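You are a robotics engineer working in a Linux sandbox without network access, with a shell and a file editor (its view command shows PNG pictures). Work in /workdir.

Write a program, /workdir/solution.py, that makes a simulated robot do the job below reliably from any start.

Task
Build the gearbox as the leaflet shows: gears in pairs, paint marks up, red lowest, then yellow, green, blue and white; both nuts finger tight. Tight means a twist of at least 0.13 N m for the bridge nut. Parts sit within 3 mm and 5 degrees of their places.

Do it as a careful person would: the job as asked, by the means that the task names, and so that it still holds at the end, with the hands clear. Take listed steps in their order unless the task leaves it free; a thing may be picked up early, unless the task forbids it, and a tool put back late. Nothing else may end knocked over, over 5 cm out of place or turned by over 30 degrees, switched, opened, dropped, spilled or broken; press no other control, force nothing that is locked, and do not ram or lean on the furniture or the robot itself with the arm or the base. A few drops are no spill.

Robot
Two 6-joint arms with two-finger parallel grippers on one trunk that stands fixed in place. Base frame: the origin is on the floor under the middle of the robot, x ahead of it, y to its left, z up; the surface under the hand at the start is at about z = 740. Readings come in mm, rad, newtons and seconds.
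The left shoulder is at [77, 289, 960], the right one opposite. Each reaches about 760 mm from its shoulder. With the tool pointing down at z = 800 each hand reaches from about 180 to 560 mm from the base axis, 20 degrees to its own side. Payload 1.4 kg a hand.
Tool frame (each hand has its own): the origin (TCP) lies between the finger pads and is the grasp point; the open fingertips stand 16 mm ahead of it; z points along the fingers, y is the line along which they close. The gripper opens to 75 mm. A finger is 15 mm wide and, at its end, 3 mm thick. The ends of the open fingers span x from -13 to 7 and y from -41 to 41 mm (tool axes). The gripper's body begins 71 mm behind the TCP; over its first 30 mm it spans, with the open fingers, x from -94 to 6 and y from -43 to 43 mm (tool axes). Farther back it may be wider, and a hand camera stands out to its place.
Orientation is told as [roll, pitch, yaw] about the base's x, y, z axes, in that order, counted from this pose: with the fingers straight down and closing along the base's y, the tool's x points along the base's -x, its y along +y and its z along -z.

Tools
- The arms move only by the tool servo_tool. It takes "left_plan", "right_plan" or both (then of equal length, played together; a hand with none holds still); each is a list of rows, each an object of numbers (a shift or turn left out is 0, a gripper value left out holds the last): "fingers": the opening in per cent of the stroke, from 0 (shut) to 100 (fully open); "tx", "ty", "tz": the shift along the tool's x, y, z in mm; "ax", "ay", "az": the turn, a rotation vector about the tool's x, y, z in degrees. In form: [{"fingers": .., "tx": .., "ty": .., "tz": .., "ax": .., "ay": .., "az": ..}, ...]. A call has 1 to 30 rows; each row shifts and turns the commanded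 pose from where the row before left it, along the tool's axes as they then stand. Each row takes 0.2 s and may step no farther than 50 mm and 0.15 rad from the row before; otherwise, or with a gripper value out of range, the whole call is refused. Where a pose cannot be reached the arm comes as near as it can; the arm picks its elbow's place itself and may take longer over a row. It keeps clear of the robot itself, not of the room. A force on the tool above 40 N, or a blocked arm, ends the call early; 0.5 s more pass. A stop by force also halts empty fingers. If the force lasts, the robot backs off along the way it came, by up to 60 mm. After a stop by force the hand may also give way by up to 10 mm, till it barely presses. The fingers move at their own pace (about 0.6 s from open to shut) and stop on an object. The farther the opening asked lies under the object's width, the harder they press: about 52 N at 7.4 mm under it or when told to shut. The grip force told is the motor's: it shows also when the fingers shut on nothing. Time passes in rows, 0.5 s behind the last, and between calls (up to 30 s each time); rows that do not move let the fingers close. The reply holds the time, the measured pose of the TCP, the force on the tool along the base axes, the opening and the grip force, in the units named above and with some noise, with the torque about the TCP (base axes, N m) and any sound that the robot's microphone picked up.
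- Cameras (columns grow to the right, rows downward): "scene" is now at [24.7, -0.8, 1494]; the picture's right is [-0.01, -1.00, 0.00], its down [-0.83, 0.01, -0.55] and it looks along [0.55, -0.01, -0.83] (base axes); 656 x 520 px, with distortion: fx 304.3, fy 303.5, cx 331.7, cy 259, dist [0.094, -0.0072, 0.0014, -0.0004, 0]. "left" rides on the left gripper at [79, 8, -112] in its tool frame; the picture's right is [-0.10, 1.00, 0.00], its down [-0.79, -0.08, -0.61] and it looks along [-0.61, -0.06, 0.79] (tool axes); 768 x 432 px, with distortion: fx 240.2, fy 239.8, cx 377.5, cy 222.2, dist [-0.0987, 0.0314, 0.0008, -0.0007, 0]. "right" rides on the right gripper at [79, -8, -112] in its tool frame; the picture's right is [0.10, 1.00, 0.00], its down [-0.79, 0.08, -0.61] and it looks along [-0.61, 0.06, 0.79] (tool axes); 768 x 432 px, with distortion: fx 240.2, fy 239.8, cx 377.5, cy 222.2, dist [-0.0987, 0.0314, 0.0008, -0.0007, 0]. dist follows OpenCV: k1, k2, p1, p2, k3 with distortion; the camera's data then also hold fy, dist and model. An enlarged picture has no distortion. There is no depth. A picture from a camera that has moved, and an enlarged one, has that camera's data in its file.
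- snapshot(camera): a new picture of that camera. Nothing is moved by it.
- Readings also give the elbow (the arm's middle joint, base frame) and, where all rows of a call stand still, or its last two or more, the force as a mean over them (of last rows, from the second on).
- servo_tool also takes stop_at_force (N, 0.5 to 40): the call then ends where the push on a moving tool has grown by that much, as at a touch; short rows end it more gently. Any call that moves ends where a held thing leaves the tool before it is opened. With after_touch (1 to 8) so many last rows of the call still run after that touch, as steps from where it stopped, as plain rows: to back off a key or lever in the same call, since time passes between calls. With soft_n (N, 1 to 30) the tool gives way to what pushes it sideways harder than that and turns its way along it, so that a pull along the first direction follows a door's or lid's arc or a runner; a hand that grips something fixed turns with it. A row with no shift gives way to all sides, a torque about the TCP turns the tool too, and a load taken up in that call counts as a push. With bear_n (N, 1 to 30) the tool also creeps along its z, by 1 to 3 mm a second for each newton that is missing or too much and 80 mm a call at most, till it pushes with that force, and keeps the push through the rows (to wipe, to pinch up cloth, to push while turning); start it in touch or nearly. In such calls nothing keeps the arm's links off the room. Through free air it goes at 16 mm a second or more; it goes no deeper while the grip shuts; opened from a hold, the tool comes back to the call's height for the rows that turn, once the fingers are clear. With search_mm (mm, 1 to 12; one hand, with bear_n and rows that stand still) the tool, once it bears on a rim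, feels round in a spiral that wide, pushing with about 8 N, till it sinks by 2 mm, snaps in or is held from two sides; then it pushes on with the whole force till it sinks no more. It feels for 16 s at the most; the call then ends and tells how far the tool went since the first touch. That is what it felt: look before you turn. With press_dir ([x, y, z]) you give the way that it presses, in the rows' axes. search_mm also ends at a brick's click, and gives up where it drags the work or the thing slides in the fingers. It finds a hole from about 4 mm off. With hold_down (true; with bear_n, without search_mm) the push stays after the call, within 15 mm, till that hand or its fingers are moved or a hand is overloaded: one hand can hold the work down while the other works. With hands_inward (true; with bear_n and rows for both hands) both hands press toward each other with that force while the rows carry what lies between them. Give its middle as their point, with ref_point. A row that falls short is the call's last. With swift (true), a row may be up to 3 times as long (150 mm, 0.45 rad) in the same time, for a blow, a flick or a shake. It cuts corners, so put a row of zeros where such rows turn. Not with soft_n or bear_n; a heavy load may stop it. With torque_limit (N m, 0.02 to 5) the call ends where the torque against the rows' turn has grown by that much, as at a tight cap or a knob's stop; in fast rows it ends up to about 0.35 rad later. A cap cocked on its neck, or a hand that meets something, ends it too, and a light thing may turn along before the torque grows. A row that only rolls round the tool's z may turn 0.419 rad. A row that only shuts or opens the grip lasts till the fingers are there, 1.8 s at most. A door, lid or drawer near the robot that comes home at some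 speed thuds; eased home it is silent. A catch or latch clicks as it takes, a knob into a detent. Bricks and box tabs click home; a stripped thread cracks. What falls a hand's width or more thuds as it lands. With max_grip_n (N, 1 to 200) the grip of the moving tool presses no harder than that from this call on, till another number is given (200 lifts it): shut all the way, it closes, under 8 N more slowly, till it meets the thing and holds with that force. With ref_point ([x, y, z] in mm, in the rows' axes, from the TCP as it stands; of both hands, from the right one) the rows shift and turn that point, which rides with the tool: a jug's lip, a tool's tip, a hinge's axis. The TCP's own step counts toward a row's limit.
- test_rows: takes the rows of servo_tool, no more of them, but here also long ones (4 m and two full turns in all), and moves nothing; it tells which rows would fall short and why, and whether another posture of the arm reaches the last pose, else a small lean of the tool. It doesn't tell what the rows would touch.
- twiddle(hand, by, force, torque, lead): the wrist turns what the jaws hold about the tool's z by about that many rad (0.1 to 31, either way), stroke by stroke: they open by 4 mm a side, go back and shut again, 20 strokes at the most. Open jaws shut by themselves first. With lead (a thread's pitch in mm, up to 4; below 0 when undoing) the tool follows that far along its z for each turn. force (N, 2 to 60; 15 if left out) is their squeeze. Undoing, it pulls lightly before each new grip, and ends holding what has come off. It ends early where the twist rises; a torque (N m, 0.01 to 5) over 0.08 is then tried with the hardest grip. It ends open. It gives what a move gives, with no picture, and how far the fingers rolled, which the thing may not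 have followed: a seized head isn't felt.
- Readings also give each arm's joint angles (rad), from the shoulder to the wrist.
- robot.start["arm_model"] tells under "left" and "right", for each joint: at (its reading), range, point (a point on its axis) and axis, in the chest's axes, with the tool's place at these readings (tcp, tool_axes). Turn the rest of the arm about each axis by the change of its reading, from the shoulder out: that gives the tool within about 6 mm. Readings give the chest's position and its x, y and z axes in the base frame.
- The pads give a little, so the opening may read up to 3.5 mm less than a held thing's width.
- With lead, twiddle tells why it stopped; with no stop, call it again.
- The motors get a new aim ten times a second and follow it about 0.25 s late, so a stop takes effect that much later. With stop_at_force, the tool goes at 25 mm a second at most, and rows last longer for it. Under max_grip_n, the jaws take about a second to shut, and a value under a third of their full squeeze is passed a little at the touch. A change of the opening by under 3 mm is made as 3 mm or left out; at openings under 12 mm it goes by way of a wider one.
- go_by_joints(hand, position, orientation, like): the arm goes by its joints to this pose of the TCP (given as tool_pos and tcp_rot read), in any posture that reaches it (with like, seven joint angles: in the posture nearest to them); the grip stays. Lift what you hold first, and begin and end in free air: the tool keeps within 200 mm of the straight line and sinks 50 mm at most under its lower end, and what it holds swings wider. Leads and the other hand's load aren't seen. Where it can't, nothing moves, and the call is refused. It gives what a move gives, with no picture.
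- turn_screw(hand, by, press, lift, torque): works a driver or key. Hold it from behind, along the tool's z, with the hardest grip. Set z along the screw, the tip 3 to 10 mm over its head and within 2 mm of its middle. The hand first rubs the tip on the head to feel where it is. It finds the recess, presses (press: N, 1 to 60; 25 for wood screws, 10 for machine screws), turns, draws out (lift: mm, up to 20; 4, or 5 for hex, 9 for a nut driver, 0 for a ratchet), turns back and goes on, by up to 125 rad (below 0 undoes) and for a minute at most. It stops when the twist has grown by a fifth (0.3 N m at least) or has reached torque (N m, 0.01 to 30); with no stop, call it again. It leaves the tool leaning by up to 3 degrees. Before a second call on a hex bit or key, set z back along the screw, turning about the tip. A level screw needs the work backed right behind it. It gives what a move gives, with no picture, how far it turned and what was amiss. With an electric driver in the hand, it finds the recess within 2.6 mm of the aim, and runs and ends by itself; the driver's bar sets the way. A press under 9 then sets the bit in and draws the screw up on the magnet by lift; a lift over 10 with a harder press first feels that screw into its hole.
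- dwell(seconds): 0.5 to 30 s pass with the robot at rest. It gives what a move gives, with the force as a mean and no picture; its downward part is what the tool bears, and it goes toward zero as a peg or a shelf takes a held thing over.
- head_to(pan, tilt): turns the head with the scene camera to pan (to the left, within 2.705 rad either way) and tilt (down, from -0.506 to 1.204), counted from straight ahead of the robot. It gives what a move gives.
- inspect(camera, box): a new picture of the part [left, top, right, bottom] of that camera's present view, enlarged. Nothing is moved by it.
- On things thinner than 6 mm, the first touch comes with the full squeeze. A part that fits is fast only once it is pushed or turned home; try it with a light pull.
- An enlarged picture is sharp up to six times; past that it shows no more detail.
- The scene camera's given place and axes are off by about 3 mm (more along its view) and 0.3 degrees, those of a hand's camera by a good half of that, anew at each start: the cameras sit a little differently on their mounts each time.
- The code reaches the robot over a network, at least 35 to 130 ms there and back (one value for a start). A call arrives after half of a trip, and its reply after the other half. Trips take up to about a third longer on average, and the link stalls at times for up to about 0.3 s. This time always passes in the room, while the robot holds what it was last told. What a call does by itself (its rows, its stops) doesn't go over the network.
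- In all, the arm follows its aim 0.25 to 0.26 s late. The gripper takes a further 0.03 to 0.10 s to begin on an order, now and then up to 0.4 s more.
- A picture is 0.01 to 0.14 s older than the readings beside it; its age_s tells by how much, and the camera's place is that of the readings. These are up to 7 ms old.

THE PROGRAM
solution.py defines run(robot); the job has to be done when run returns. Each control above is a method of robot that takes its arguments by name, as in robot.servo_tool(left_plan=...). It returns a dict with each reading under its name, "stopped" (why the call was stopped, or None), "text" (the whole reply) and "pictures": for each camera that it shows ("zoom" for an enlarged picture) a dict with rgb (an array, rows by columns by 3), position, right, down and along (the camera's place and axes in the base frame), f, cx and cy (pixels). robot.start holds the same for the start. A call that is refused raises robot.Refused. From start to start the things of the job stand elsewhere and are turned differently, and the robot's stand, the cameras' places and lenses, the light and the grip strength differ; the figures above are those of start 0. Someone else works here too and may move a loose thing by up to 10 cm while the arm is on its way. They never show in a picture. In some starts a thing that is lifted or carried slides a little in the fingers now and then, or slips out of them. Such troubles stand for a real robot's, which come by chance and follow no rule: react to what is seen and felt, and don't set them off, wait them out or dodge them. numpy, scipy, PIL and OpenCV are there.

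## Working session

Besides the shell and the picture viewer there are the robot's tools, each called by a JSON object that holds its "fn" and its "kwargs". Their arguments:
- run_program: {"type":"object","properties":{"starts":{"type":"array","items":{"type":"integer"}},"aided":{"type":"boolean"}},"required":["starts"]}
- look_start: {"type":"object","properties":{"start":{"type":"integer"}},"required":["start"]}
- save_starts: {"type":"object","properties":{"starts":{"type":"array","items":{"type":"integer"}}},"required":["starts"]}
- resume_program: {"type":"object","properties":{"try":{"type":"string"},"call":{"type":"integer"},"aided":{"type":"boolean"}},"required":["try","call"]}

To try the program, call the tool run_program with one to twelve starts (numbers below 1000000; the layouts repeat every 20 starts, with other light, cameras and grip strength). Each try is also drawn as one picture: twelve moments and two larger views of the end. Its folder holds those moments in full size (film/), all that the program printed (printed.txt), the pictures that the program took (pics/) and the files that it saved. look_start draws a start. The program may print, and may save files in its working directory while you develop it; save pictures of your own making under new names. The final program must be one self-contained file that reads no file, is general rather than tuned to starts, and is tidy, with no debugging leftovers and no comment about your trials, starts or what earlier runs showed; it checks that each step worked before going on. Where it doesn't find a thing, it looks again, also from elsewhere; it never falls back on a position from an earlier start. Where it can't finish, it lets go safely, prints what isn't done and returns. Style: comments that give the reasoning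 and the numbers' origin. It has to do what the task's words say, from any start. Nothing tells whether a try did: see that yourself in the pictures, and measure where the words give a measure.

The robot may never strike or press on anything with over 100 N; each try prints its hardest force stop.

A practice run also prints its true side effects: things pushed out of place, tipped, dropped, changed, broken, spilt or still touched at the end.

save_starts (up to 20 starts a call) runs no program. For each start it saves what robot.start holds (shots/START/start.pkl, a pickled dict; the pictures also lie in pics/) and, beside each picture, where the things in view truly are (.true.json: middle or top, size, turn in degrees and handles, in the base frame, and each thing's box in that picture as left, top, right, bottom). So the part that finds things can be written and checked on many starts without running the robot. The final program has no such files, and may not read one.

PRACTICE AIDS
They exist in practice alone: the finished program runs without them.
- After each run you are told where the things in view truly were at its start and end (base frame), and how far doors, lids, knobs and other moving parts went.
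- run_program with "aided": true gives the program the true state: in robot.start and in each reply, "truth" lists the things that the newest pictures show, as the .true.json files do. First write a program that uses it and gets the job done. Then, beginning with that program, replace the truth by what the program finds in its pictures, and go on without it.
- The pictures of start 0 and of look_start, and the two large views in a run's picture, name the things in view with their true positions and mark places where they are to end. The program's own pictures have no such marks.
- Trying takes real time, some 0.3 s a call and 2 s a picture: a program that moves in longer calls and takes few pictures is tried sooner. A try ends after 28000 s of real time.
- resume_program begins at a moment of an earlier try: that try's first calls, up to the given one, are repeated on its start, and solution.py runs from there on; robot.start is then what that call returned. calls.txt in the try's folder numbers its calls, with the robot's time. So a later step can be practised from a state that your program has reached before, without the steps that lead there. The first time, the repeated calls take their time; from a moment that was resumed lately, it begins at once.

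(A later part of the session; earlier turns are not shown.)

```bash
cd /workdir && cat src/10_geometry* src/20_kinematics* src/25_arm* src/27_motion*
```

```text
from copy import copy
from functools import lru_cache
from itertools import product

import cv2
import numpy as np
import scipy.sparse as sparse
from scipy.sparse.csgraph import connected_components
from scipy.spatial.transform import Rotation

# ------------------------------------------------------------------------------------------------
# Geometry.  Lengths are in mm, angles in rad, everything in the base frame unless said otherwise.
# ------------------------------------------------------------------------------------------------
UP = np.array([0.0, 0.0, 1.0])
TOOL_DOWN = np.diag([-1.0, 1.0, -1.0])      # the pose from which roll, pitch and yaw are counted


class Trouble(Exception):
    """A step did not work; the text says what is amiss."""


def vec(*values):
    return np.array(values, float)


def norm(v):
    return float(np.linalg.norm(v))


def unit(v):
    return v / np.maximum(np.linalg.norm(v, axis=-1, keepdims=True), 1e-12)


def wrap(angle, period=2 * np.pi):
    return (angle + period / 2) % period - period / 2


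def turn(rotvec):
    return cv2.Rodrigues(np.asarray(rotvec, float))[0]


def turn_of(matrix):
    return Rotation.from_matrix(matrix).as_rotvec()


def squared_up(matrix):
    """The rotation nearest to a matrix whose entries were rounded."""
    u, _, vt = np.linalg.svd(matrix)
    return u @ vt


def cross_matrix(v):
    return np.cross(np.eye(3), v[..., None, :])


def tool_axes(yaw, lean):
    """Tool axes with a level closing line, the fingers leaning forward from straight down."""
    return turn(yaw * UP) @ turn(vec(0, -lean, 0)) @ TOOL_DOWN


def swing(a, b):
    """The shortest rotation that takes the unit vector a to b."""
    axis = np.cross(a, b)
    return turn(unit(axis) * np.arctan2(norm(axis), a @ b))


def heading(angle):
    """Level unit vectors at these angles from the base's x."""
    angle = np.asarray(angle, float)
    return np.stack([np.cos(angle), np.sin(angle), np.zeros_like(angle)], -1)


def rigid_fit(a, b):
    """The shift and turn that bring the points a nearest to the points b."""
    a, b = np.array(a), np.array(b)
    R = Rotation.align_vectors(b - b.mean(0), a - a.mean(0))[0].as_matrix()
    return b.mean(0) - R @ a.mean(0), R


def at_height(point, z):
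    return vec(point[0], point[1], z)


def sample(image, pixels):
    """An image's channels at these pixels, interpolated."""
    flat = np.asarray(pixels, np.float32).reshape(-1, 2)
    grid = np.resize(flat, (len(flat) // 1024 + 1, 1024, 2))     # remap wants short rows
    values = cv2.remap(image, grid, None, cv2.INTER_LINEAR, borderMode=cv2.BORDER_REPLICATE)
    return values.reshape(-1, image.shape[2])[:len(flat)].reshape(*np.shape(pixels)[:-1], image.shape[2])


class View:
    """A picture with its camera: R's columns are the picture's right, down and along."""

    def __init__(self, picture):
        self.rgb = picture["rgb"]
        self.image = self.rgb.astype(np.float32)
        self.size = vec(self.rgb.shape[1], self.rgb.shape[0])
        self.pos = np.array(picture["position"], float)
        self.R = squared_up(np.array([picture["right"], picture["down"], picture["along"]]).T)
        self.f = vec(picture["f"], picture.get("fy", picture["f"]))
        self.centre = vec(picture["cx"], picture["cy"]) - 0.5     # told from the pixel's corner
        self.dist = picture.get("dist")
        self.hand = None     # for a hand's camera: the tool's place and axes, its gap, what it holds

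    def distort(self, xy):
        if self.dist is None:
            return xy
        k1, k2, p1, p2, k3 = self.dist
        x, y = xy[..., 0], xy[..., 1]
        r2 = x * x + y * y
        gain = 1 + r2 * (k1 + r2 * (k2 + r2 * k3))
        return np.stack([x * gain + 2 * p1 * x * y + p2 * (r2 + 2 * x * x),
                         y * gain + p1 * (r2 + 2 * y * y) + 2 * p2 * x * y], -1)

    def project(self, points):
        local = (np.asarray(points, float) - self.pos) @ self.R
        # The clip keeps points beside or behind the camera out of the picture.
        xy = np.clip(local[..., :2] / np.maximum(local[..., 2:], 1e-3), -2.5, 2.5)
        return self.distort(xy) * self.f + self.centre

    def bearings(self, pixels):
        """Unit rays through these pixels of an enlarged picture, in the camera's axes."""
        xy = (np.asarray(pixels, float) - self.centre) / self.f
        return unit(np.concatenate([xy, np.ones_like(xy[..., :1])], -1))

    def on_plane(self, pixels, z):
        rays = self.bearings(pixels) @ self.R.T
        return self.pos + rays * ((z - self.pos[2]) / rays[..., 2:])

    def inside(self, pixels, margin=1.0):
        return np.all((pixels >= margin) & (pixels <= self.size - 1 - margin), -1)

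    def scale(self, point):
        """Pixels per mm at a point."""
        return self.f[0] / max((point - self.pos) @ self.R[:, 2], 1.0)

    def sample(self, pixels):
        return sample(self.image, pixels)

    def colours(self, points):
        return self.sample(self.project(points))


# ------------------------------------------------------------------------------------------------
# The arm's kinematics, and how its true pose differs from what the motors tell.
# ------------------------------------------------------------------------------------------------
class Chain:
    """The six moving joints of one arm, from robot.start["arm_model"]."""

    def __init__(self, model, chest):
        self.moving = [i for i, (low, high) in enumerate(model["range"]) if high > low]
        self.q0 = np.array(model["at"])[self.moving]
        self.limits = np.array(model["range"])[self.moving]
        self.points = np.array(model["point"])[self.moving] + chest
        self.axes = unit(np.array(model["axis"])[self.moving])
        self.tcp = np.array(model["tcp"]) + chest
        self.R = squared_up(np.array(model["tool_axes"]).T)

    def moved(self, shift, R):
        """The same chain, turned about the origin and shifted."""
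        chain = copy(self)
        chain.points, chain.axes = shift + self.points @ R.T, self.axes @ R.T
        chain.tcp, chain.R = shift + R @ self.tcp, R @ self.R
        return chain

    def frames(self, q):
        """The tool's position and axes, and a point and the axis of each joint."""
        R, t, points, axes = np.eye(3), np.zeros(3), [], []
        for point, axis, angle in zip(self.points, self.axes, q - self.q0):
            points.append(R @ point + t)
            axes.append(R @ axis)
            step = turn(axis * angle)
            t, R = t + R @ (point - step @ point), R @ step
        return R @ self.tcp + t, R @ self.R, np.array(points), np.array(axes)

    def pose(self, q):
        return self.frames(q)[:2]

    def jacobian(self, q, point=None):
        """Shift of the TCP (or of a point that rides with it) and turn, per rad of each joint."""
        tcp, _, points, axes = self.frames(q)
        return np.vstack([np.cross(axes, (tcp if point is None else point) - points).T, axes.T])

    def solve(self, p, R, q):
        """Joint angles for a pose by damped least squares, and by how much they miss it."""
        weight = np.repeat([1.0, 200.0], 3)      # a turn counts by what it moves the wrist
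        for _ in range(30):
            now, axes = self.pose(q)
            miss = weight * np.r_[p - now, turn_of(R @ axes.T)]
            if norm(miss) < 0.005:
                break
            J = weight[:, None] * self.jacobian(q)
            step = np.linalg.solve(J.T @ J + 25 * np.eye(6), J.T @ miss)
            q = np.clip(q + step * min(1, 0.3 / np.abs(step).max()), *self.limits.T)
        return q, norm(miss)

    def gravity(self, q, load=0.0):
        """The torque (N m) of the links' weight, and of a load (kg) at the TCP, on each joint."""
        tcp, _, points, axes = self.frames(q)
        # Rough masses of upper arm, forearm, the two wrist links and the gripper of a light arm.
        masses = [(1, 1.3, (points[1] + points[2]) / 2), (2, 1.0, (points[2] + points[3]) / 2),
                  (3, 0.45, points[4]), (4, 0.4, points[5]), (5, 0.7, (points[5] + tcp) / 2),
                  (5, load, tcp)]
        torque = np.zeros(6)
        for last, mass, centre in masses:
            lever = np.cross(centre - points[:last + 1], -UP)
            torque[:last + 1] += 9.81e-3 * mass * np.sum(axes[:last + 1] * lever, 1)
        return torque

STROKE = 75.0                # the gripper's full opening
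# An arm's errors, with how large each may be before any picture is taken: six joint offsets (the
# tool is told to be off by 2 to 6 degrees), the camera's shift and turn on its mount (told: 1.7 mm
# and 0.17 degrees), the give of joints 2 to 5 under their load, in rad per N m, and the play of
# joint 1, which bears no weight, so that its link trails the motor.
ERROR_SPREAD = np.r_[np.radians([3, 2, 2, 3, 3, 4]), [1.7] * 3, [0.003] * 3,
                     3e-4, 3e-4, 3e-3, 3e-3, 1.2e-3]
ERROR_GUESS = np.r_[np.zeros(12), 4e-4, 3e-4, 4e-3, 4e-3, 2.4e-3]
# What the model leaves unexplained in each joint from one posture to the next.
JOINT_SCATTER = np.radians([0.06, 0.04, 0.04, 0.05, 0.07, 0.07])


class Posture:
    """Motor angles, where link 1 lies in its play (-1 to 1), and the load (kg) in the hand."""

    def __init__(self, q, slack=0.0, load=0.0):
        self.q, self.slack, self.load = q, slack, load


class ArmModel:
    """Turns motor angles into the true pose of the tool and of its camera, and back."""

    def __init__(self, name, start):
        self.name = name
        self.chain = Chain(start["arm_model"][name], np.round(start["chest position"]))
        self.links = self.chain      # `chain` is what the robot reckons with, `links` the true one
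        self.errors = ERROR_GUESS.copy()
        self.lens = View(start["pictures"][name])
        p, R = self.chain.tcp, self.chain.R
        self.mount = R.T @ (self.lens.pos - p), R.T @ self.lens.R

    def deviation(self, posture):
        """Link angles minus motor angles."""
        give = np.r_[0, self.errors[12:16], 0] * self.chain.gravity(posture.q, posture.load)
        return self.errors[:6] + give + np.r_[posture.slack * self.errors[16], np.zeros(5)]

    def tool_pose(self, posture):
        return self.links.pose(posture.q + self.deviation(posture))

    def true_mount(self):
        return self.mount[0] + self.errors[6:9], turn(self.errors[9:12]) @ self.mount[1]

    def camera_pose(self, posture):
        (p, R), (shift, axes) = self.tool_pose(posture), self.true_mount()
        return p + R @ shift, R @ axes

    def error_effects(self, posture):
        """How each of the errors shifts and turns the camera."""
        q = posture.q + self.deviation(posture)
        by_joint = self.links.jacobian(q, self.camera_pose(posture)[0])
        by_load = by_joint * self.chain.gravity(posture.q, posture.load)
        return np.hstack([by_joint, np.kron(np.eye(2), self.links.pose(q)[1]), by_load[:, 1:5],
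                          by_joint[:, :1] * posture.slack])

    def motor_angles(self, view, near):
        """The motor angles behind a picture: its camera data are finer than the joint readings."""
        R = view.R @ self.mount[1].T
        return self.chain.solve(view.pos - R @ self.mount[0], R, near)[0]


# ------------------------------------------------------------------------------------------------
# Moving an arm to true poses.
# ------------------------------------------------------------------------------------------------
# How far each motor's aim must lead for the joint to slip, from hysteresis loops of small steps.
STICTION = vec(0.0035, 0.010, 0.006, 0.005, 0.004, 0.004)
SOFTNESS = 1 / vec(80, 80, 80, 9, 9, 10)     # rad that a motor yields per N m, from weighed loads
PARK = vec(270, 450, 1000)      # of the left hand: out of the scene camera's view of the mat
ELBOW_OUT = vec(0.3, 0.6, 1.2, 1.0, 1.57, 0.0)      # an ordinary working posture, to solve from


def eased(count):
    """Fractions of a way for so many rows, gentle at both ends."""
    t = np.arange(1, count + 1) / count
    return t if count < 4 else (t + t * t * (3 - 2 * t) * 2) / 3


class Arm(ArmModel):
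    def __init__(self, robot, name):
        super().__init__(name, robot.start)
        self.robot = robot
        self.side = 1 if name == "left" else -1
        self.parking = PARK * [1, self.side, 1], tool_axes(0, 0.3)
        self.posture = Posture(self.chain.q0)
        self.aim = self.chain.q0         # the motors' command, which the robot does not tell
        self.bias = np.zeros(6)          # the part of it that makes up for unforeseen shortfalls
        self.held = None                 # the shape in the fingers, and its pose in the tool's axes
        self.read(robot.start)
        self.goal = self.tool_pose(self.posture)

    # -- readings
    def read(self, reply):
        """Takes in a reply.  Its joint angles are rounded to 0.1 degree; the TCP refines them."""
        value = lambda key: np.array(reply[f"{self.name}_{key}"], float)
        q = value("joint angles")[self.chain.moving]
        p, R = self.chain.pose(q)
        told = Rotation.from_euler("xyz", value("tcp_rot")).as_matrix() @ TOOL_DOWN
        weight = np.r_[[1 / 0.05] * 3, [1 / 6e-4] * 9]
        J = np.vstack([self.chain.jacobian(q), np.eye(6)])
        miss = np.r_[value("tool_pos") - p, turn_of(told @ R.T), np.zeros(6)]
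        self.moved_to(q + np.linalg.lstsq(weight[:, None] * J, weight * miss, rcond=None)[0])
        self.gap, self.force = float(value("finger_gap")), value("ft_force")
        self.torque, self.reply = value("torque"), reply

    def moved_to(self, q):
        slack = self.posture.slack - (q[0] - self.posture.q[0]) / max(self.errors[16], 1e-4)
        self.posture = Posture(q, np.clip(slack, -1, 1), self.posture.load)
        self.p, self.R = self.tool_pose(self.posture)

    def look(self, points=None):
        """A picture, free of distortion, of the part of the view that holds these points (or of
        all of it), with the camera where it truly is."""
        self.lens.pos, self.lens.R = self.camera_pose(self.posture)
        reply = self.robot.inspect(camera=self.name, box=box_round(self.lens, points))
        view = View(reply["pictures"]["zoom"])
        self.moved_to(self.motor_angles(view, self.posture.q))
        view.pos, view.R = self.camera_pose(self.posture)
        view.hand = self.p, self.R, self.gap, self.held
        return view

    def sees(self, point):
        """Whether a point lies in the picture of this hand's camera, clear of its rim."""
        self.lens.pos, self.lens.R = self.camera_pose(self.posture)
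        return self.lens.inside(self.lens.project(point), 15)

    # -- planning
    def links_for(self, p, R, near=None, bend=0.7):
        """Link angles for a true pose, or None where a joint comes near its limit or the elbow is
        bent less than `bend`; at 0.7 the arm has 14 mm of reach to spare."""
        q, miss = self.links.solve(p, R, ELBOW_OUT if near is None else near)
        low, high = self.chain.limits.T + self.errors[:6]
        return q if miss < 0.2 and q[2] > bend and np.all((q > low + 0.04) & (q < high - 0.04)) else None

    def poses_to(self, p, R, step, start=None):
        """Poses along a straight line from the last goal, about `step` apart."""
        p0, R0 = self.goal if start is None else start
        spin = turn_of(R @ R0.T)
        count = max(1, int(np.ceil(max(norm(p - p0) / step, norm(spin) / 0.08))))
        return [(p0 + t * (p - p0), turn(t * spin) @ R0) for t in eased(count)]

    def aims_for(self, poses):
        """Motor aims that bring the tool through these true poses, with friction, play and load
        allowed for.  A joint that need not move is aimed where it is, so that friction holds it."""
        aims, way, slack, motors = [], np.zeros(6), self.posture.slack, self.posture.q
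        links = passed = motors + self.deviation(self.posture)
        for p, R in poses:
            links = self.links.solve(p, R, links)[0]
            moves = np.abs(links - passed) > 6e-4
            way, passed = np.where(moves, np.sign(links - passed), way), np.where(moves, links, passed)
            slack = -way[0] if way[0] else slack
            motors = links - self.deviation(Posture(motors, slack, self.posture.load))
            burden = self.chain.gravity(motors, self.posture.load) - self.chain.gravity(motors)
            aims.append(motors + way * STICTION - burden * SOFTNESS + self.bias)
        self.goal, self.expected = poses[-1], motors
        return aims

    def rows_for(self, aims, opening=None):
        """servo_tool rows that take the command through these motor aims."""
        rows = []
        for aim in aims:
            (p0, R0), (p1, R1) = self.chain.pose(self.aim), self.chain.pose(aim)
            spin = turn_of(R0.T @ R1)
            parts = int(max(norm(p1 - p0) / 48, norm(spin) / 0.145)) + 1
            for k in range(parts):
                shift = (R0 @ turn(spin * k / parts)).T @ (p1 - p0) / parts
                rows.append(dict(zip(("tx", "ty", "tz", "ax", "ay", "az"),
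                                     map(float, np.r_[shift, np.degrees(spin / parts)]))))
            self.aim = aim
        if opening is not None:
            rows[0]["fingers"] = float(np.clip(100 * opening / STROKE, 0, 100))
        return rows

    # -- moving
    def play(self, rows, **options):
        for first in range(0, len(rows), 30):
            reply = self.robot.servo_tool(**{self.name + "_plan": rows[first:first + 30]}, **options)
            self.read(reply)
            if reply["stopped"]:
                self.aim, self.bias, self.goal = self.posture.q, np.zeros(6), (self.p, self.R)
                raise Trouble(f"the {self.name} arm was stopped: {reply['stopped']}")

    def follow(self, poses, opening=None, learn=0.0):
        """Goes through the poses.  In free air, `learn` feeds what it fell short into the bias."""
        self.play(self.rows_for(self.aims_for(poses), opening))
        self.bias = np.clip(self.bias + learn * (self.expected - self.posture.q), -0.04, 0.04)

    def go(self, p, R=None, step=25.0, opening=None, learn=0.0):
        self.follow(self.poses_to(p, self.goal[1] if R is None else R, step), opening, learn)

    def park(self):
        self.go(*self.parking, step=35)

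    def set_fingers(self, opening):
        self.play([{"fingers": 100 * min(opening / STROKE, 1.0)}])

    def bearing_of(self, point):
        """The yaw at which the tool faces away from the shoulder at this point."""
        x, y, _ = point - self.links.points[0]
        return np.arctan2(y, x)

    def jump(self, p, R):
        """Goes by the joints, which also puts the motors' command at a known place."""
        orientation = Rotation.from_matrix(R @ TOOL_DOWN).as_euler("xyz")
        self.read(self.robot.go_by_joints(hand=self.name, position=p.tolist(),
                                          orientation=orientation.tolist()))
        self.aim = self.chain.solve(p, R, self.posture.q)[0]
        self.bias, self.goal = np.zeros(6), (self.p, self.R)


def box_round(view, points):
    """The box for an enlarged picture that holds these points: sharp up to six times."""
    if points is None:
        return [0, 0, *map(int, view.size)]
    pixels = view.project(points).reshape(-1, 2)
    low, high = pixels.min(0), pixels.max(0)
    half = np.minimum(np.maximum((high - low) / 2, view.size / 12), view.size / 2)
    middle = np.clip((low + high) / 2, half, view.size - half)
    return [int(x) for x in np.r_[middle - half, middle + half]]
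```

```bash
cd /workdir && cat src/30_calibration* src/40_fitting*
```

```text
# ------------------------------------------------------------------------------------------------
# Self-calibration: the hand cameras see the same corners of the room from many postures, and a
# bundle adjustment finds the joint offsets and camera mounts that make all pictures agree.
# ------------------------------------------------------------------------------------------------
def hand_mask(view):
    """White where a hand camera's whole picture is free of the hand itself."""
    mask = np.full(view.rgb.shape[:2], 255, np.uint8)
    # The fingertips lie just above the picture's middle; the open hand widens below them.
    outline = [(0.37, 0.38), (0.63, 0.38), (0.77, 0.68), (0.72, 1), (0.28, 1), (0.23, 0.68)]
    return cv2.fillPoly(mask, [np.int32(outline * view.size)], 0)


def match_corners(views):
    """SIFT corners followed over the pictures: picture index, track index and bearing of each."""
    sift = cv2.SIFT_create(contrastThreshold=0.015)
    bearings, looks = [], []
    for view in views:
        keys, look = sift.detectAndCompute(cv2.cvtColor(view.rgb, cv2.COLOR_RGB2GRAY), hand_mask(view))
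        # SIFT doubles the picture first, which shifts its corners by a quarter pixel.
        bearings.append(view.bearings(np.array([key.pt for key in keys]) - 0.25))
        looks.append(np.sqrt(look / look.sum(1, keepdims=True)))
    first = np.cumsum([0] + [len(b) for b in bearings])
    links = []
    for i in range(len(views)):
        for j in range(i):
            alike = looks[i] @ looks[j].T
            a, b = np.arange(len(alike)), alike.argmax(1)
            mutual, best = alike.argmax(0)[b] == a, alike[a, b]
            alike[a, b] = -1
            clear = mutual & (1 - best < 0.75 ** 2 * (1 - alike.max(1)))     # Lowe's ratio test
            a, b = a[clear], b[clear]
            if len(a) < 20:
                continue
            x, y = bearings[i][a], bearings[j][b]
            _, fits = cv2.findEssentialMat(x[:, :2] / x[:, 2:], y[:, :2] / y[:, 2:], np.eye(3),
                                           cv2.USAC_MAGSAC, 0.999, 1 / views[i].f[0])
            if fits is not None and fits.sum() >= 20:
                links.append(np.c_[first[i] + a, first[j] + b][fits[:, 0] > 0])
    if not links:
        raise Trouble("the hand cameras show nothing to calibrate on")
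    links = np.vstack(links)
    graph = sparse.coo_matrix((np.ones(len(links)), links.T), shape=(first[-1],) * 2)
    track = connected_components(graph, directed=False)[1]
    picture = np.repeat(np.arange(len(views)), np.diff(first))
    length = np.bincount(track)
    pictures_in = np.bincount(np.unique(np.c_[track, picture], axis=0)[:, 0])
    keep = ((length >= 3) & (length == pictures_in))[track]
    return picture[keep], np.unique(track[keep], return_inverse=True)[1], np.vstack(bearings)[keep]


def summed(index, values, count):
    total = np.zeros((count,) + values.shape[1:])
    np.add.at(total, index, values)
    return total


def triangulate(positions, rays, track, pull=3e-4):
    """The point nearest to each track's rays; rays that hardly cross give one 0.6 m away."""
    count = track.max() + 1
    across = np.eye(3) - rays[:, :, None] * rays[:, None, :]
    A = summed(track, across + pull * np.eye(3), count)
    b = summed(track, np.einsum("nij,nj->ni", across, positions) + pull * (positions + 600 * rays),
               count)
    return np.linalg.solve(A, b[..., None])[..., 0]


def adjust_bundle(shots, picture, track, bearing):
    """Fits each arm's `errors` to its shots, a list of (arm, posture, view).

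    The unknowns are the corners, each picture's own pose, and the arms' errors; each pose is tied
    to what its arm's model gives.  Returns the median miss of a corner in pixels.
    """
    arms = list(dict.fromkeys(arm for arm, _, _ in shots))
    n, m, count, size = len(shots), len(arms), track.max() + 1, len(ERROR_SPREAD)
    focal = shots[0][2].f[0]
    pos, R = map(np.array, zip(*[arm.camera_pose(posture) for arm, posture, _ in shots]))
    corners = None
    for scale in [20] * 5 + [5] * 5 + [2] * 3 + [0] + [2] * 4 + [0.5] * 12:    # px; 0: start anew
        rays = np.einsum("nij,nj->ni", R[picture], bearing)
        if corners is None or not scale:
            corners = triangulate(pos[picture], rays, track)
        if not scale:
            continue
        reach = corners[track] - pos[picture]
        length = np.linalg.norm(reach, axis=1)
        way = reach / length[:, None]
        miss = focal * (way - rays)
        weight = 1 / (scale ** 2 + np.sum(miss ** 2, 1))        # Cauchy: outliers count little
        Jx = focal * (np.eye(3) - way[:, :, None] * way[:, None, :]) / length[:, None, None]
        Jc = np.concatenate([-Jx, focal * cross_matrix(rays)], 2)
        JxT, JcT = (weight[:, None, None] * J.transpose(0, 2, 1) for J in (Jx, Jc))
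        depth = np.bincount(track, length) / np.bincount(track)
        Hx = summed(track, JxT @ Jx, count) + np.eye(3) * (4 / (scale * depth) ** 2)[:, None, None]
        gx = summed(track, np.einsum("nij,nj->ni", JxT, miss), count).ravel()
        rows, cols = np.broadcast_arrays(6 * picture[:, None, None] + np.arange(6)[:, None],
                                         3 * track[:, None, None] + np.arange(3))
        W = sparse.csr_matrix(((JcT @ Jx).ravel(), (rows.ravel(), cols.ravel())),
                              shape=(6 * n, 3 * count))
        Hx_inv = sparse.bsr_matrix((np.linalg.inv(Hx), np.arange(count), np.arange(count + 1)))

        # Normal equations with the corners eliminated, then the ties and the priors on top.
        H, g = np.zeros((6 * n + size * m,) * 2), np.zeros(6 * n + size * m)
        H[:6 * n, :6 * n] = (sparse.block_diag(list(summed(picture, JcT @ Jc, n)))
                             - W @ Hx_inv @ W.T).toarray()
        g[:6 * n] = (summed(picture, np.einsum("nij,nj->ni", JcT, miss), n).ravel()
                     - W @ (Hx_inv @ gx))
        for i, (arm, posture, _) in enumerate(shots):
            model_pos, model_R = arm.camera_pose(posture)
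            by_joint = arm.chain.jacobian(posture.q, model_pos)
            spread = by_joint * JOINT_SCATTER @ (by_joint * JOINT_SCATTER).T
            tie = np.linalg.inv(spread + np.diag(np.repeat([0.2, 3e-4], 3) ** 2))
            J = np.hstack([np.eye(6), -arm.error_effects(posture)])
            index = np.r_[6 * i + np.arange(6), 6 * n + size * arms.index(arm) + np.arange(size)]
            H[np.ix_(index, index)] += J.T @ tie @ J
            g[index] += J.T @ tie @ np.r_[pos[i] - model_pos, turn_of(R[i] @ model_R.T)]
        prior = np.tile(ERROR_SPREAD, m) ** -2.0
        H[6 * n:, 6 * n:] += np.diag(prior)
        g[6 * n:] += prior * np.concatenate([arm.errors - ERROR_GUESS for arm in arms])

        step = -np.linalg.solve(H, g)
        moves = step[:6 * n].reshape(n, 6)
        shift = -(Hx_inv @ (gx + W.T @ step[:6 * n])).reshape(-1, 3)
        corners += shift * np.minimum(1, 0.3 * depth / (np.linalg.norm(shift, axis=1) + 1e-9))[:, None]
        pos, R = pos + moves[:, :3], Rotation.from_rotvec(moves[:, 3:]).as_matrix() @ R
        for arm, change in zip(arms, step[6 * n:].reshape(m, size)):
            arm.errors = arm.errors + change
    adjust_bundle.dev = (pos, R, corners, np.sqrt(np.diag(np.linalg.inv(H)))[6 * n:].reshape(m, size))  # DEV
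    return float(np.median(np.linalg.norm(miss, axis=1)))


# The postures of the left arm's tour (the right one's are mirrored): x, y, z, yaw, lean, roll.
# They cover the reach in which the work is done and turn every joint widely, while neighbouring
# pictures still share most of their view.
TOUR = [(330, 250, 1000, -0.3, 0.0, 0.0), (400, 300, 995, -0.7, 0.2, 0.15),
        (480, 250, 995, -0.9, 0.45, 0.0), (510, 200, 995, -0.3, 0.5, -0.15),
        (460, 60, 1000, -0.55, 0.5, 0.0), (400, 20, 1000, 0.0, 0.35, 0.15),
        (350, 0, 995, 0.4, 0.15, 0.0), (330, 100, 1060, -0.2, 0.3, -0.2),
        (260, 150, 1000, -0.6, -0.1, 0.0), (270, 40, 900, 0.0, 0.1, 0.1),
        (290, 120, 860, -0.4, 0.4, 0.0), (280, 280, 860, -0.2, 0.1, -0.2),
        (300, 380, 900, -0.8, 0.3, 0.2), (300, 350, 1000, 0.2, 0.0, 0.0)]


def tour(arm, is_free):
    """Takes the arm round its tour and returns its shots.  Low postures need free room."""
    shots = []
    for x, y, z, yaw, lean, roll in TOUR:
        p = vec(x, arm.side * y, z)
        while not is_free(p):
            p = p + 20 * UP
        arm.go(p, tool_axes(arm.side * yaw, lean) @ turn(vec(arm.side * roll, 0, 0)), step=35)
        view = arm.look()
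        shots.append((arm, arm.posture, view))
    return shots



# ------------------------------------------------------------------------------------------------
# Finding a thing of known shape in a picture, by laying its edges on the picture's edges.
# ------------------------------------------------------------------------------------------------
class Shape:
    """The edges of a thing in its own frame: z up its axis, from the middle of its top face.

    rims:   (radius, z, face, y): circles; face is +1 or -1 where the plain top face lies outside
            or inside the circle, else 0.
    tubes:  (inner radius, outer radius, low z, high z): they give silhouettes and hide edges.
    lines:  (start, end, normal of one face, normal of the other): straight edges.
    period: the turn about z after which it looks the same; 0 for a round thing.
    """

    def __init__(self, rims=(), tubes=(), lines=(), silhouettes=True, period=0.0):
        self.rims, self.tubes, self.lines = rims, tubes, lines
        self.silhouettes, self.period = silhouettes, period

    def round_part(self):
        """The edges that stay where they are as the thing turns about its z."""
        return Shape([rim for rim in self.rims if not any(rim[3:])], self.tubes, (), self.silhouettes)

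    def edges(self, eye):
        """Points on the edges seen from `eye`, their tangents, and the way into the top face."""
        found = []
        for radius, z, face, *y in self.rims:
            out = heading(np.linspace(0, 2 * np.pi, int(30 + 2 * radius), endpoint=False))
            found.append((vec(0, sum(y), z) + radius * out, np.cross(UP, out), face * out))
        lines = [(a, b) for a, b, m, n in self.lines if max(m @ (eye - a), n @ (eye - a)) > 0]
        for _, radius, low, high in self.tubes if self.silhouettes else ():
            graze = np.arccos(min(radius / norm(eye[:2]), 1))
            for out in heading(np.arctan2(eye[1], eye[0]) + vec(-graze, graze)):
                lines.append((radius * out + low * UP, radius * out + high * UP))
        for a, b in lines:
            count = int(2.5 * np.sqrt(norm(b - a)))
            points = a + (np.arange(count)[:, None] + 0.5) / count * (b - a)
            found.append((points, np.tile(unit(b - a), (count, 1)), 0 * points))
        points, tangents, inward = map(np.vstack, zip(*found))
        seen = ~self.hides(points, eye)
        return points[seen], tangents[seen], inward[seen]

    def hides(self, points, eye, margin=-0.35):
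        """Whether the ray from each point to the eye passes through one of the tubes."""
        ray, hidden = eye - points, np.zeros(len(points), bool)
        nearest = -np.sum(points[:, :2] * ray[:, :2], 1) / np.sum(ray[:, :2] ** 2, 1)
        for inner, outer, low, high in self.tubes:
            t = (vec(low - margin, high + margin)[:, None] - points[:, 2]) / ray[:, 2]
            t = np.clip(np.sort(t, 0), 0, 1)
            t = np.vstack([t, np.clip(nearest, *t)])
            radii = np.linalg.norm(points[:, :2] + t[..., None] * ray[:, :2], axis=2)
            hidden |= (t[1] > t[0]) & (radii.min(0) < outer + margin) & (radii.max(0) > inner - margin)
        return hidden

    def corners(self, margin):
        """The corners of a box round the edges."""
        points = np.vstack([self.edges(vec(1e-3, 0, 1e3))[0], self.edges(vec(1e3, 0, 1e2))[0]])
        return np.array(list(product(*zip(points.min(0) - margin, points.max(0) + margin))))


def in_fingers(local, gap, margin):
    """Whether points (tool axes) lie in a finger: 3 mm thick and 12 mm wide at its end, from where
    it thickens by a third of its length and widens at 45 degrees on the side away from the camera."""
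    x, y, back = local[..., 0], np.abs(local[..., 1]) - gap / 2, 16 - local[..., 2]
    return ((back > -margin) & (x < 7 + margin) & (x > -5 - back - margin)
            & (y > -margin) & (y < 4 + back / 3 + margin))


def behind_hand(view, points):
    """Which points are hidden in a hand camera's picture by the fingers or by what they hold."""
    if view.hand is None:
        return np.zeros(len(points), bool)
    p, R, gap, held = view.hand
    rays = points[:, None] + np.linspace(0.01, 0.9, 60)[:, None] * (view.pos - points)[:, None]
    hidden = in_fingers((rays - p) @ R, gap, 0.5).any(1)
    if held is not None:
        shape, pose = held.part.shape, held.pose.moved(p, R)
        hidden |= shape.hides((points - pose.p) @ pose.R, (view.pos - pose.p) @ pose.R, margin=1.0)
    return hidden


class Pose:
    """Where a thing is: position and axes, with the covariance of their shift and turn."""

    def __init__(self, p, R=np.eye(3), shift=0.0, tilt=0.0, spin=0.0):
        self.p, self.R, self.cov, self.support = np.array(p, float), R, np.zeros((6, 6)), 0.0
        self.cov = self.loosened(shift, tilt, spin).cov

    def loosened(self, shift, tilt=0.0, spin=0.0):
        """The same pose, less sure by so much; `shift` is one number or one for each axis."""
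        pose, along = copy(self), np.outer(self.R[:, 2], self.R[:, 2])
        pose.cov = self.cov + 1e-9 * np.eye(6)
        pose.cov[:3, :3] += np.diag(np.broadcast_to(shift, 3) ** 2.0)
        pose.cov[3:, 3:] += tilt ** 2 * (np.eye(3) - along) + spin ** 2 * along
        return pose

    def moved(self, p, R):
        """This pose, told in a frame that lies at p with the axes R, in the outer frame."""
        pose, both = copy(self), np.kron(np.eye(2), R)
        pose.p, pose.R, pose.cov = p + R @ self.p, R @ self.R, both @ self.cov @ both.T
        return pose

    def at(self, local):
        """The pose of another point of the same thing."""
        pose, lever = copy(self), np.eye(6)
        pose.p = self.point(local)
        lever[:3, 3:] = -cross_matrix(pose.p - self.p)
        pose.cov = lever @ self.cov @ lever.T
        return pose

    def seen_from(self, p, R):
        return self.moved(-R.T @ p, R.T)

    def point(self, local):
        return self.p + np.asarray(local, float) @ self.R.T

    @property
    def axis(self):
        return self.R[:, 2]


def visible_edges(shape, view, p, R):
    """A shape's edges in a picture: the points, their pixels, the edges' normals in the picture,
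    and which of them bound the top face (their normals point away from it)."""
    points, tangents, inward = (x @ R.T for x in shape.edges((view.pos - p) @ R))
    points = points + p
    pixels = view.project(points)
    normals = unit((view.project(points + 0.01 * tangents) - pixels)[:, ::-1] * [1, -1])
    facing = np.sum((view.project(points + 0.01 * inward) - pixels) * normals, 1)
    normals[facing > 0] *= -1
    seen = view.inside(pixels, 4) & ~behind_hand(view, points)
    return points[seen], pixels[seen], normals[seen], inward.any(1)[seen]


@lru_cache(maxsize=4)
def gradients(view, blur):
    image = cv2.GaussianBlur(view.image, (0, 0), blur)
    return [cv2.Sobel(image, cv2.CV_32F, *order, scale=0.125) for order in ((1, 0), (0, 1))]


@lru_cache(maxsize=8)
def edge_field(view, blur):
    """The direction of the edge at each pixel as a doubled angle, of length 1 where it is clear."""
    gx, gy = gradients(view, max(0.6 * blur, 0.8))
    xx, yy, xy = (np.sum(a * b, 2) for a, b in ((gx, gx), (gy, gy), (gx, gy)))
    field = np.dstack([xx - yy, 2 * xy]) / (xx + yy + (8 / (blur + 1.5)) ** 2)[..., None]
    return cv2.GaussianBlur(field, (0, 0), 0.5 * blur)


def edge_scores(shape, view, p, R, shifts, blur):
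    """How well a shape's edges run along the picture's when it is shifted so from p."""
    points, _, normals, _ = visible_edges(shape, view, p, R)
    if len(points) < 12:
        return np.full(shifts.shape[:-1], -1.0)
    some = slice(None, None, len(points) // 100 + 1)
    doubled = np.c_[normals[:, 0] ** 2 - normals[:, 1] ** 2, 2 * normals.prod(1)][some]
    met = sample(edge_field(view, round(blur, 1)), view.project(points[some] + shifts[..., None, :]))
    return np.sum(met * doubled, -1).mean(-1)


def peaks(score, count):
    """The flat indices of the highest local maxima of a map."""
    index = np.flatnonzero((score == cv2.dilate(score, np.ones((3, 3)))) & (score > -0.5))
    return index[np.argsort(-score.flat[index])][:count]


def rough_places(shape, view, prior, R, count):
    """The best few positions on a grid over all that the prior allows (three deviations)."""
    J = (view.project(prior.p + 0.01 * np.eye(3)) - view.project(prior.p)).T / 0.01
    spread = J @ prior.cov[:3, :3] @ J.T + 1e-3 * np.eye(2)
    step = max(0.6 * view.scale(prior.p), 1.0, np.linalg.det(spread) ** 0.25 / 12)
    reach = np.ceil(np.minimum(3 * np.sqrt(np.diag(spread)) / step, 60)).astype(int)
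    grid = step * np.stack(np.mgrid[-reach[0]:reach[0] + 1, -reach[1]:reach[1] + 1], -1)
    pull = grid @ np.linalg.inv(spread)
    shifts = pull @ J @ prior.cov[:3, :3]
    score = edge_scores(shape, view, prior.p, R, shifts, step) - 0.004 * np.sum(pull * grid, -1)
    return prior.p + shifts.reshape(-1, 3)[peaks(score, count)]


def nearest_edges(view, pixels, normals, on_face, reach):
    """How far along its normal each point finds an edge, and how clear that edge is (0 to 1)."""
    steps = np.linspace(-2, 2, 25) * reach
    where = pixels[:, None] + steps[:, None] * normals[:, None]
    gx, gy = (sample(slope, where) for slope in gradients(view, 1.0))
    nx, ny = normals.T[:, :, None, None]
    across, along = (np.sum(g ** 2, 2) for g in (gx * nx + gy * ny, gx * ny - gy * nx))
    strength = np.sqrt(np.maximum(across - 3 * along, 0))
    before, here, after = strength[:, :-2], strength[:, 1:-1], strength[:, 2:]
    clear = (here >= before) * (here > after) * here ** 2 / (here ** 2 + 1.5 ** 2)
    if on_face.any():
        # Of the two edges of a chamfer, the one counts that has the top face's colour behind it.
        behind = view.sample(where[on_face, 1:-1] - 2.2 * normals[on_face, None])
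        face = np.median(behind[:, 5:10].reshape(-1, 3), 0)
        unlike = np.linalg.norm(behind - face, axis=2) / (12 + 0.12 * norm(face))
        clear[on_face] *= 0.25 + 0.75 / (1 + unlike ** 2)
    best = np.argmax(clear * here ** 0.3 * np.exp(-0.5 * (steps[1:-1] / reach) ** 2), 1)
    before, here, after, clear = (x[np.arange(len(best)), best] for x in (before, here, after, clear))
    between = 0.5 * (after - before) / np.maximum(2 * here - before - after, 1e-6)
    return steps[1:-1][best] + np.clip(between, -1, 1) * (steps[1] - steps[0]), clear


def refined(shape, view, prior, p, R):
    """Gauss-Newton steps that lay the edges on ever nearer edges of the picture."""
    pose, sureness = copy(prior), np.linalg.inv(prior.cov)
    for reach in (1.0, 0.8, 0.6, 0.5, 0.4, 0.3, 0.3, 0.3):       # mm
        points, pixels, normals, on_face = visible_edges(shape, view, p, R)
        if len(points) < 12:
            return prior
        reach = max(reach * view.scale(p), 0.9 + reach)
        miss, clear = nearest_edges(view, pixels, normals, on_face, reach)
        weight = clear / (1 + (2 * miss / reach) ** 2) ** 2
        by_shift = np.einsum("nkj,nj->nk", view.project(points[:, None] + 0.01 * np.eye(3))
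                             - pixels[:, None], normals) / 0.01
        J = np.hstack([by_shift, np.cross(points - p, by_shift)])
        # Neighbouring points err alike, so they are counted as ten, each good to 0.6 px.
        JT = J.T * weight * 10 / len(points) / 0.6 ** 2
        pose.cov = np.linalg.inv(JT @ J + sureness)
        step = pose.cov @ (JT @ miss - sureness @ np.r_[p - prior.p, turn_of(R @ prior.R.T)])
        p, R = p + step[:3], turn(step[3:]) @ R
    pose.p, pose.R = p, R
    pose.support = np.sum(clear * (np.abs(miss) < 0.6 * reach)) / (len(points) + 10)
    return pose


def fit(shape, view, prior, turns=((0, 0, 0),)):
    """The pose at which a shape fits a picture best, starting from these turns of the prior.
    Its `support` is the share of its edges that the picture shows."""
    # Distance is told by apparent size, which blur and chamfers falsify by some tenths of a per
    # cent; the fit takes that as extra freedom, and what it used of it is taken out afterwards.
    ray, loose = np.r_[prior.p - view.pos, 0, 0, 0], copy(prior)
    loose.cov, loose.support = prior.cov + np.outer(ray, ray) * 0.004 ** 2, 0.0
    starts = [(p, R) for R in (turn(rotvec) @ prior.R for rotvec in turns)
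              for p in rough_places(shape, view, loose, R, 3 if len(turns) < 3 else 1)]
    pose = max([loose] + [refined(shape, view, loose, p, R) for p, R in starts],
               key=lambda pose: pose.support)
    gain = prior.cov @ np.linalg.inv(loose.cov)
    step = gain @ np.r_[pose.p - prior.p, turn_of(pose.R @ prior.R.T)]
    pose.p, pose.R = prior.p + step[:3], turn(step[3:]) @ prior.R
    pose.cov = prior.cov - gain @ prior.cov + gain @ pose.cov @ gain.T
    return pose
```

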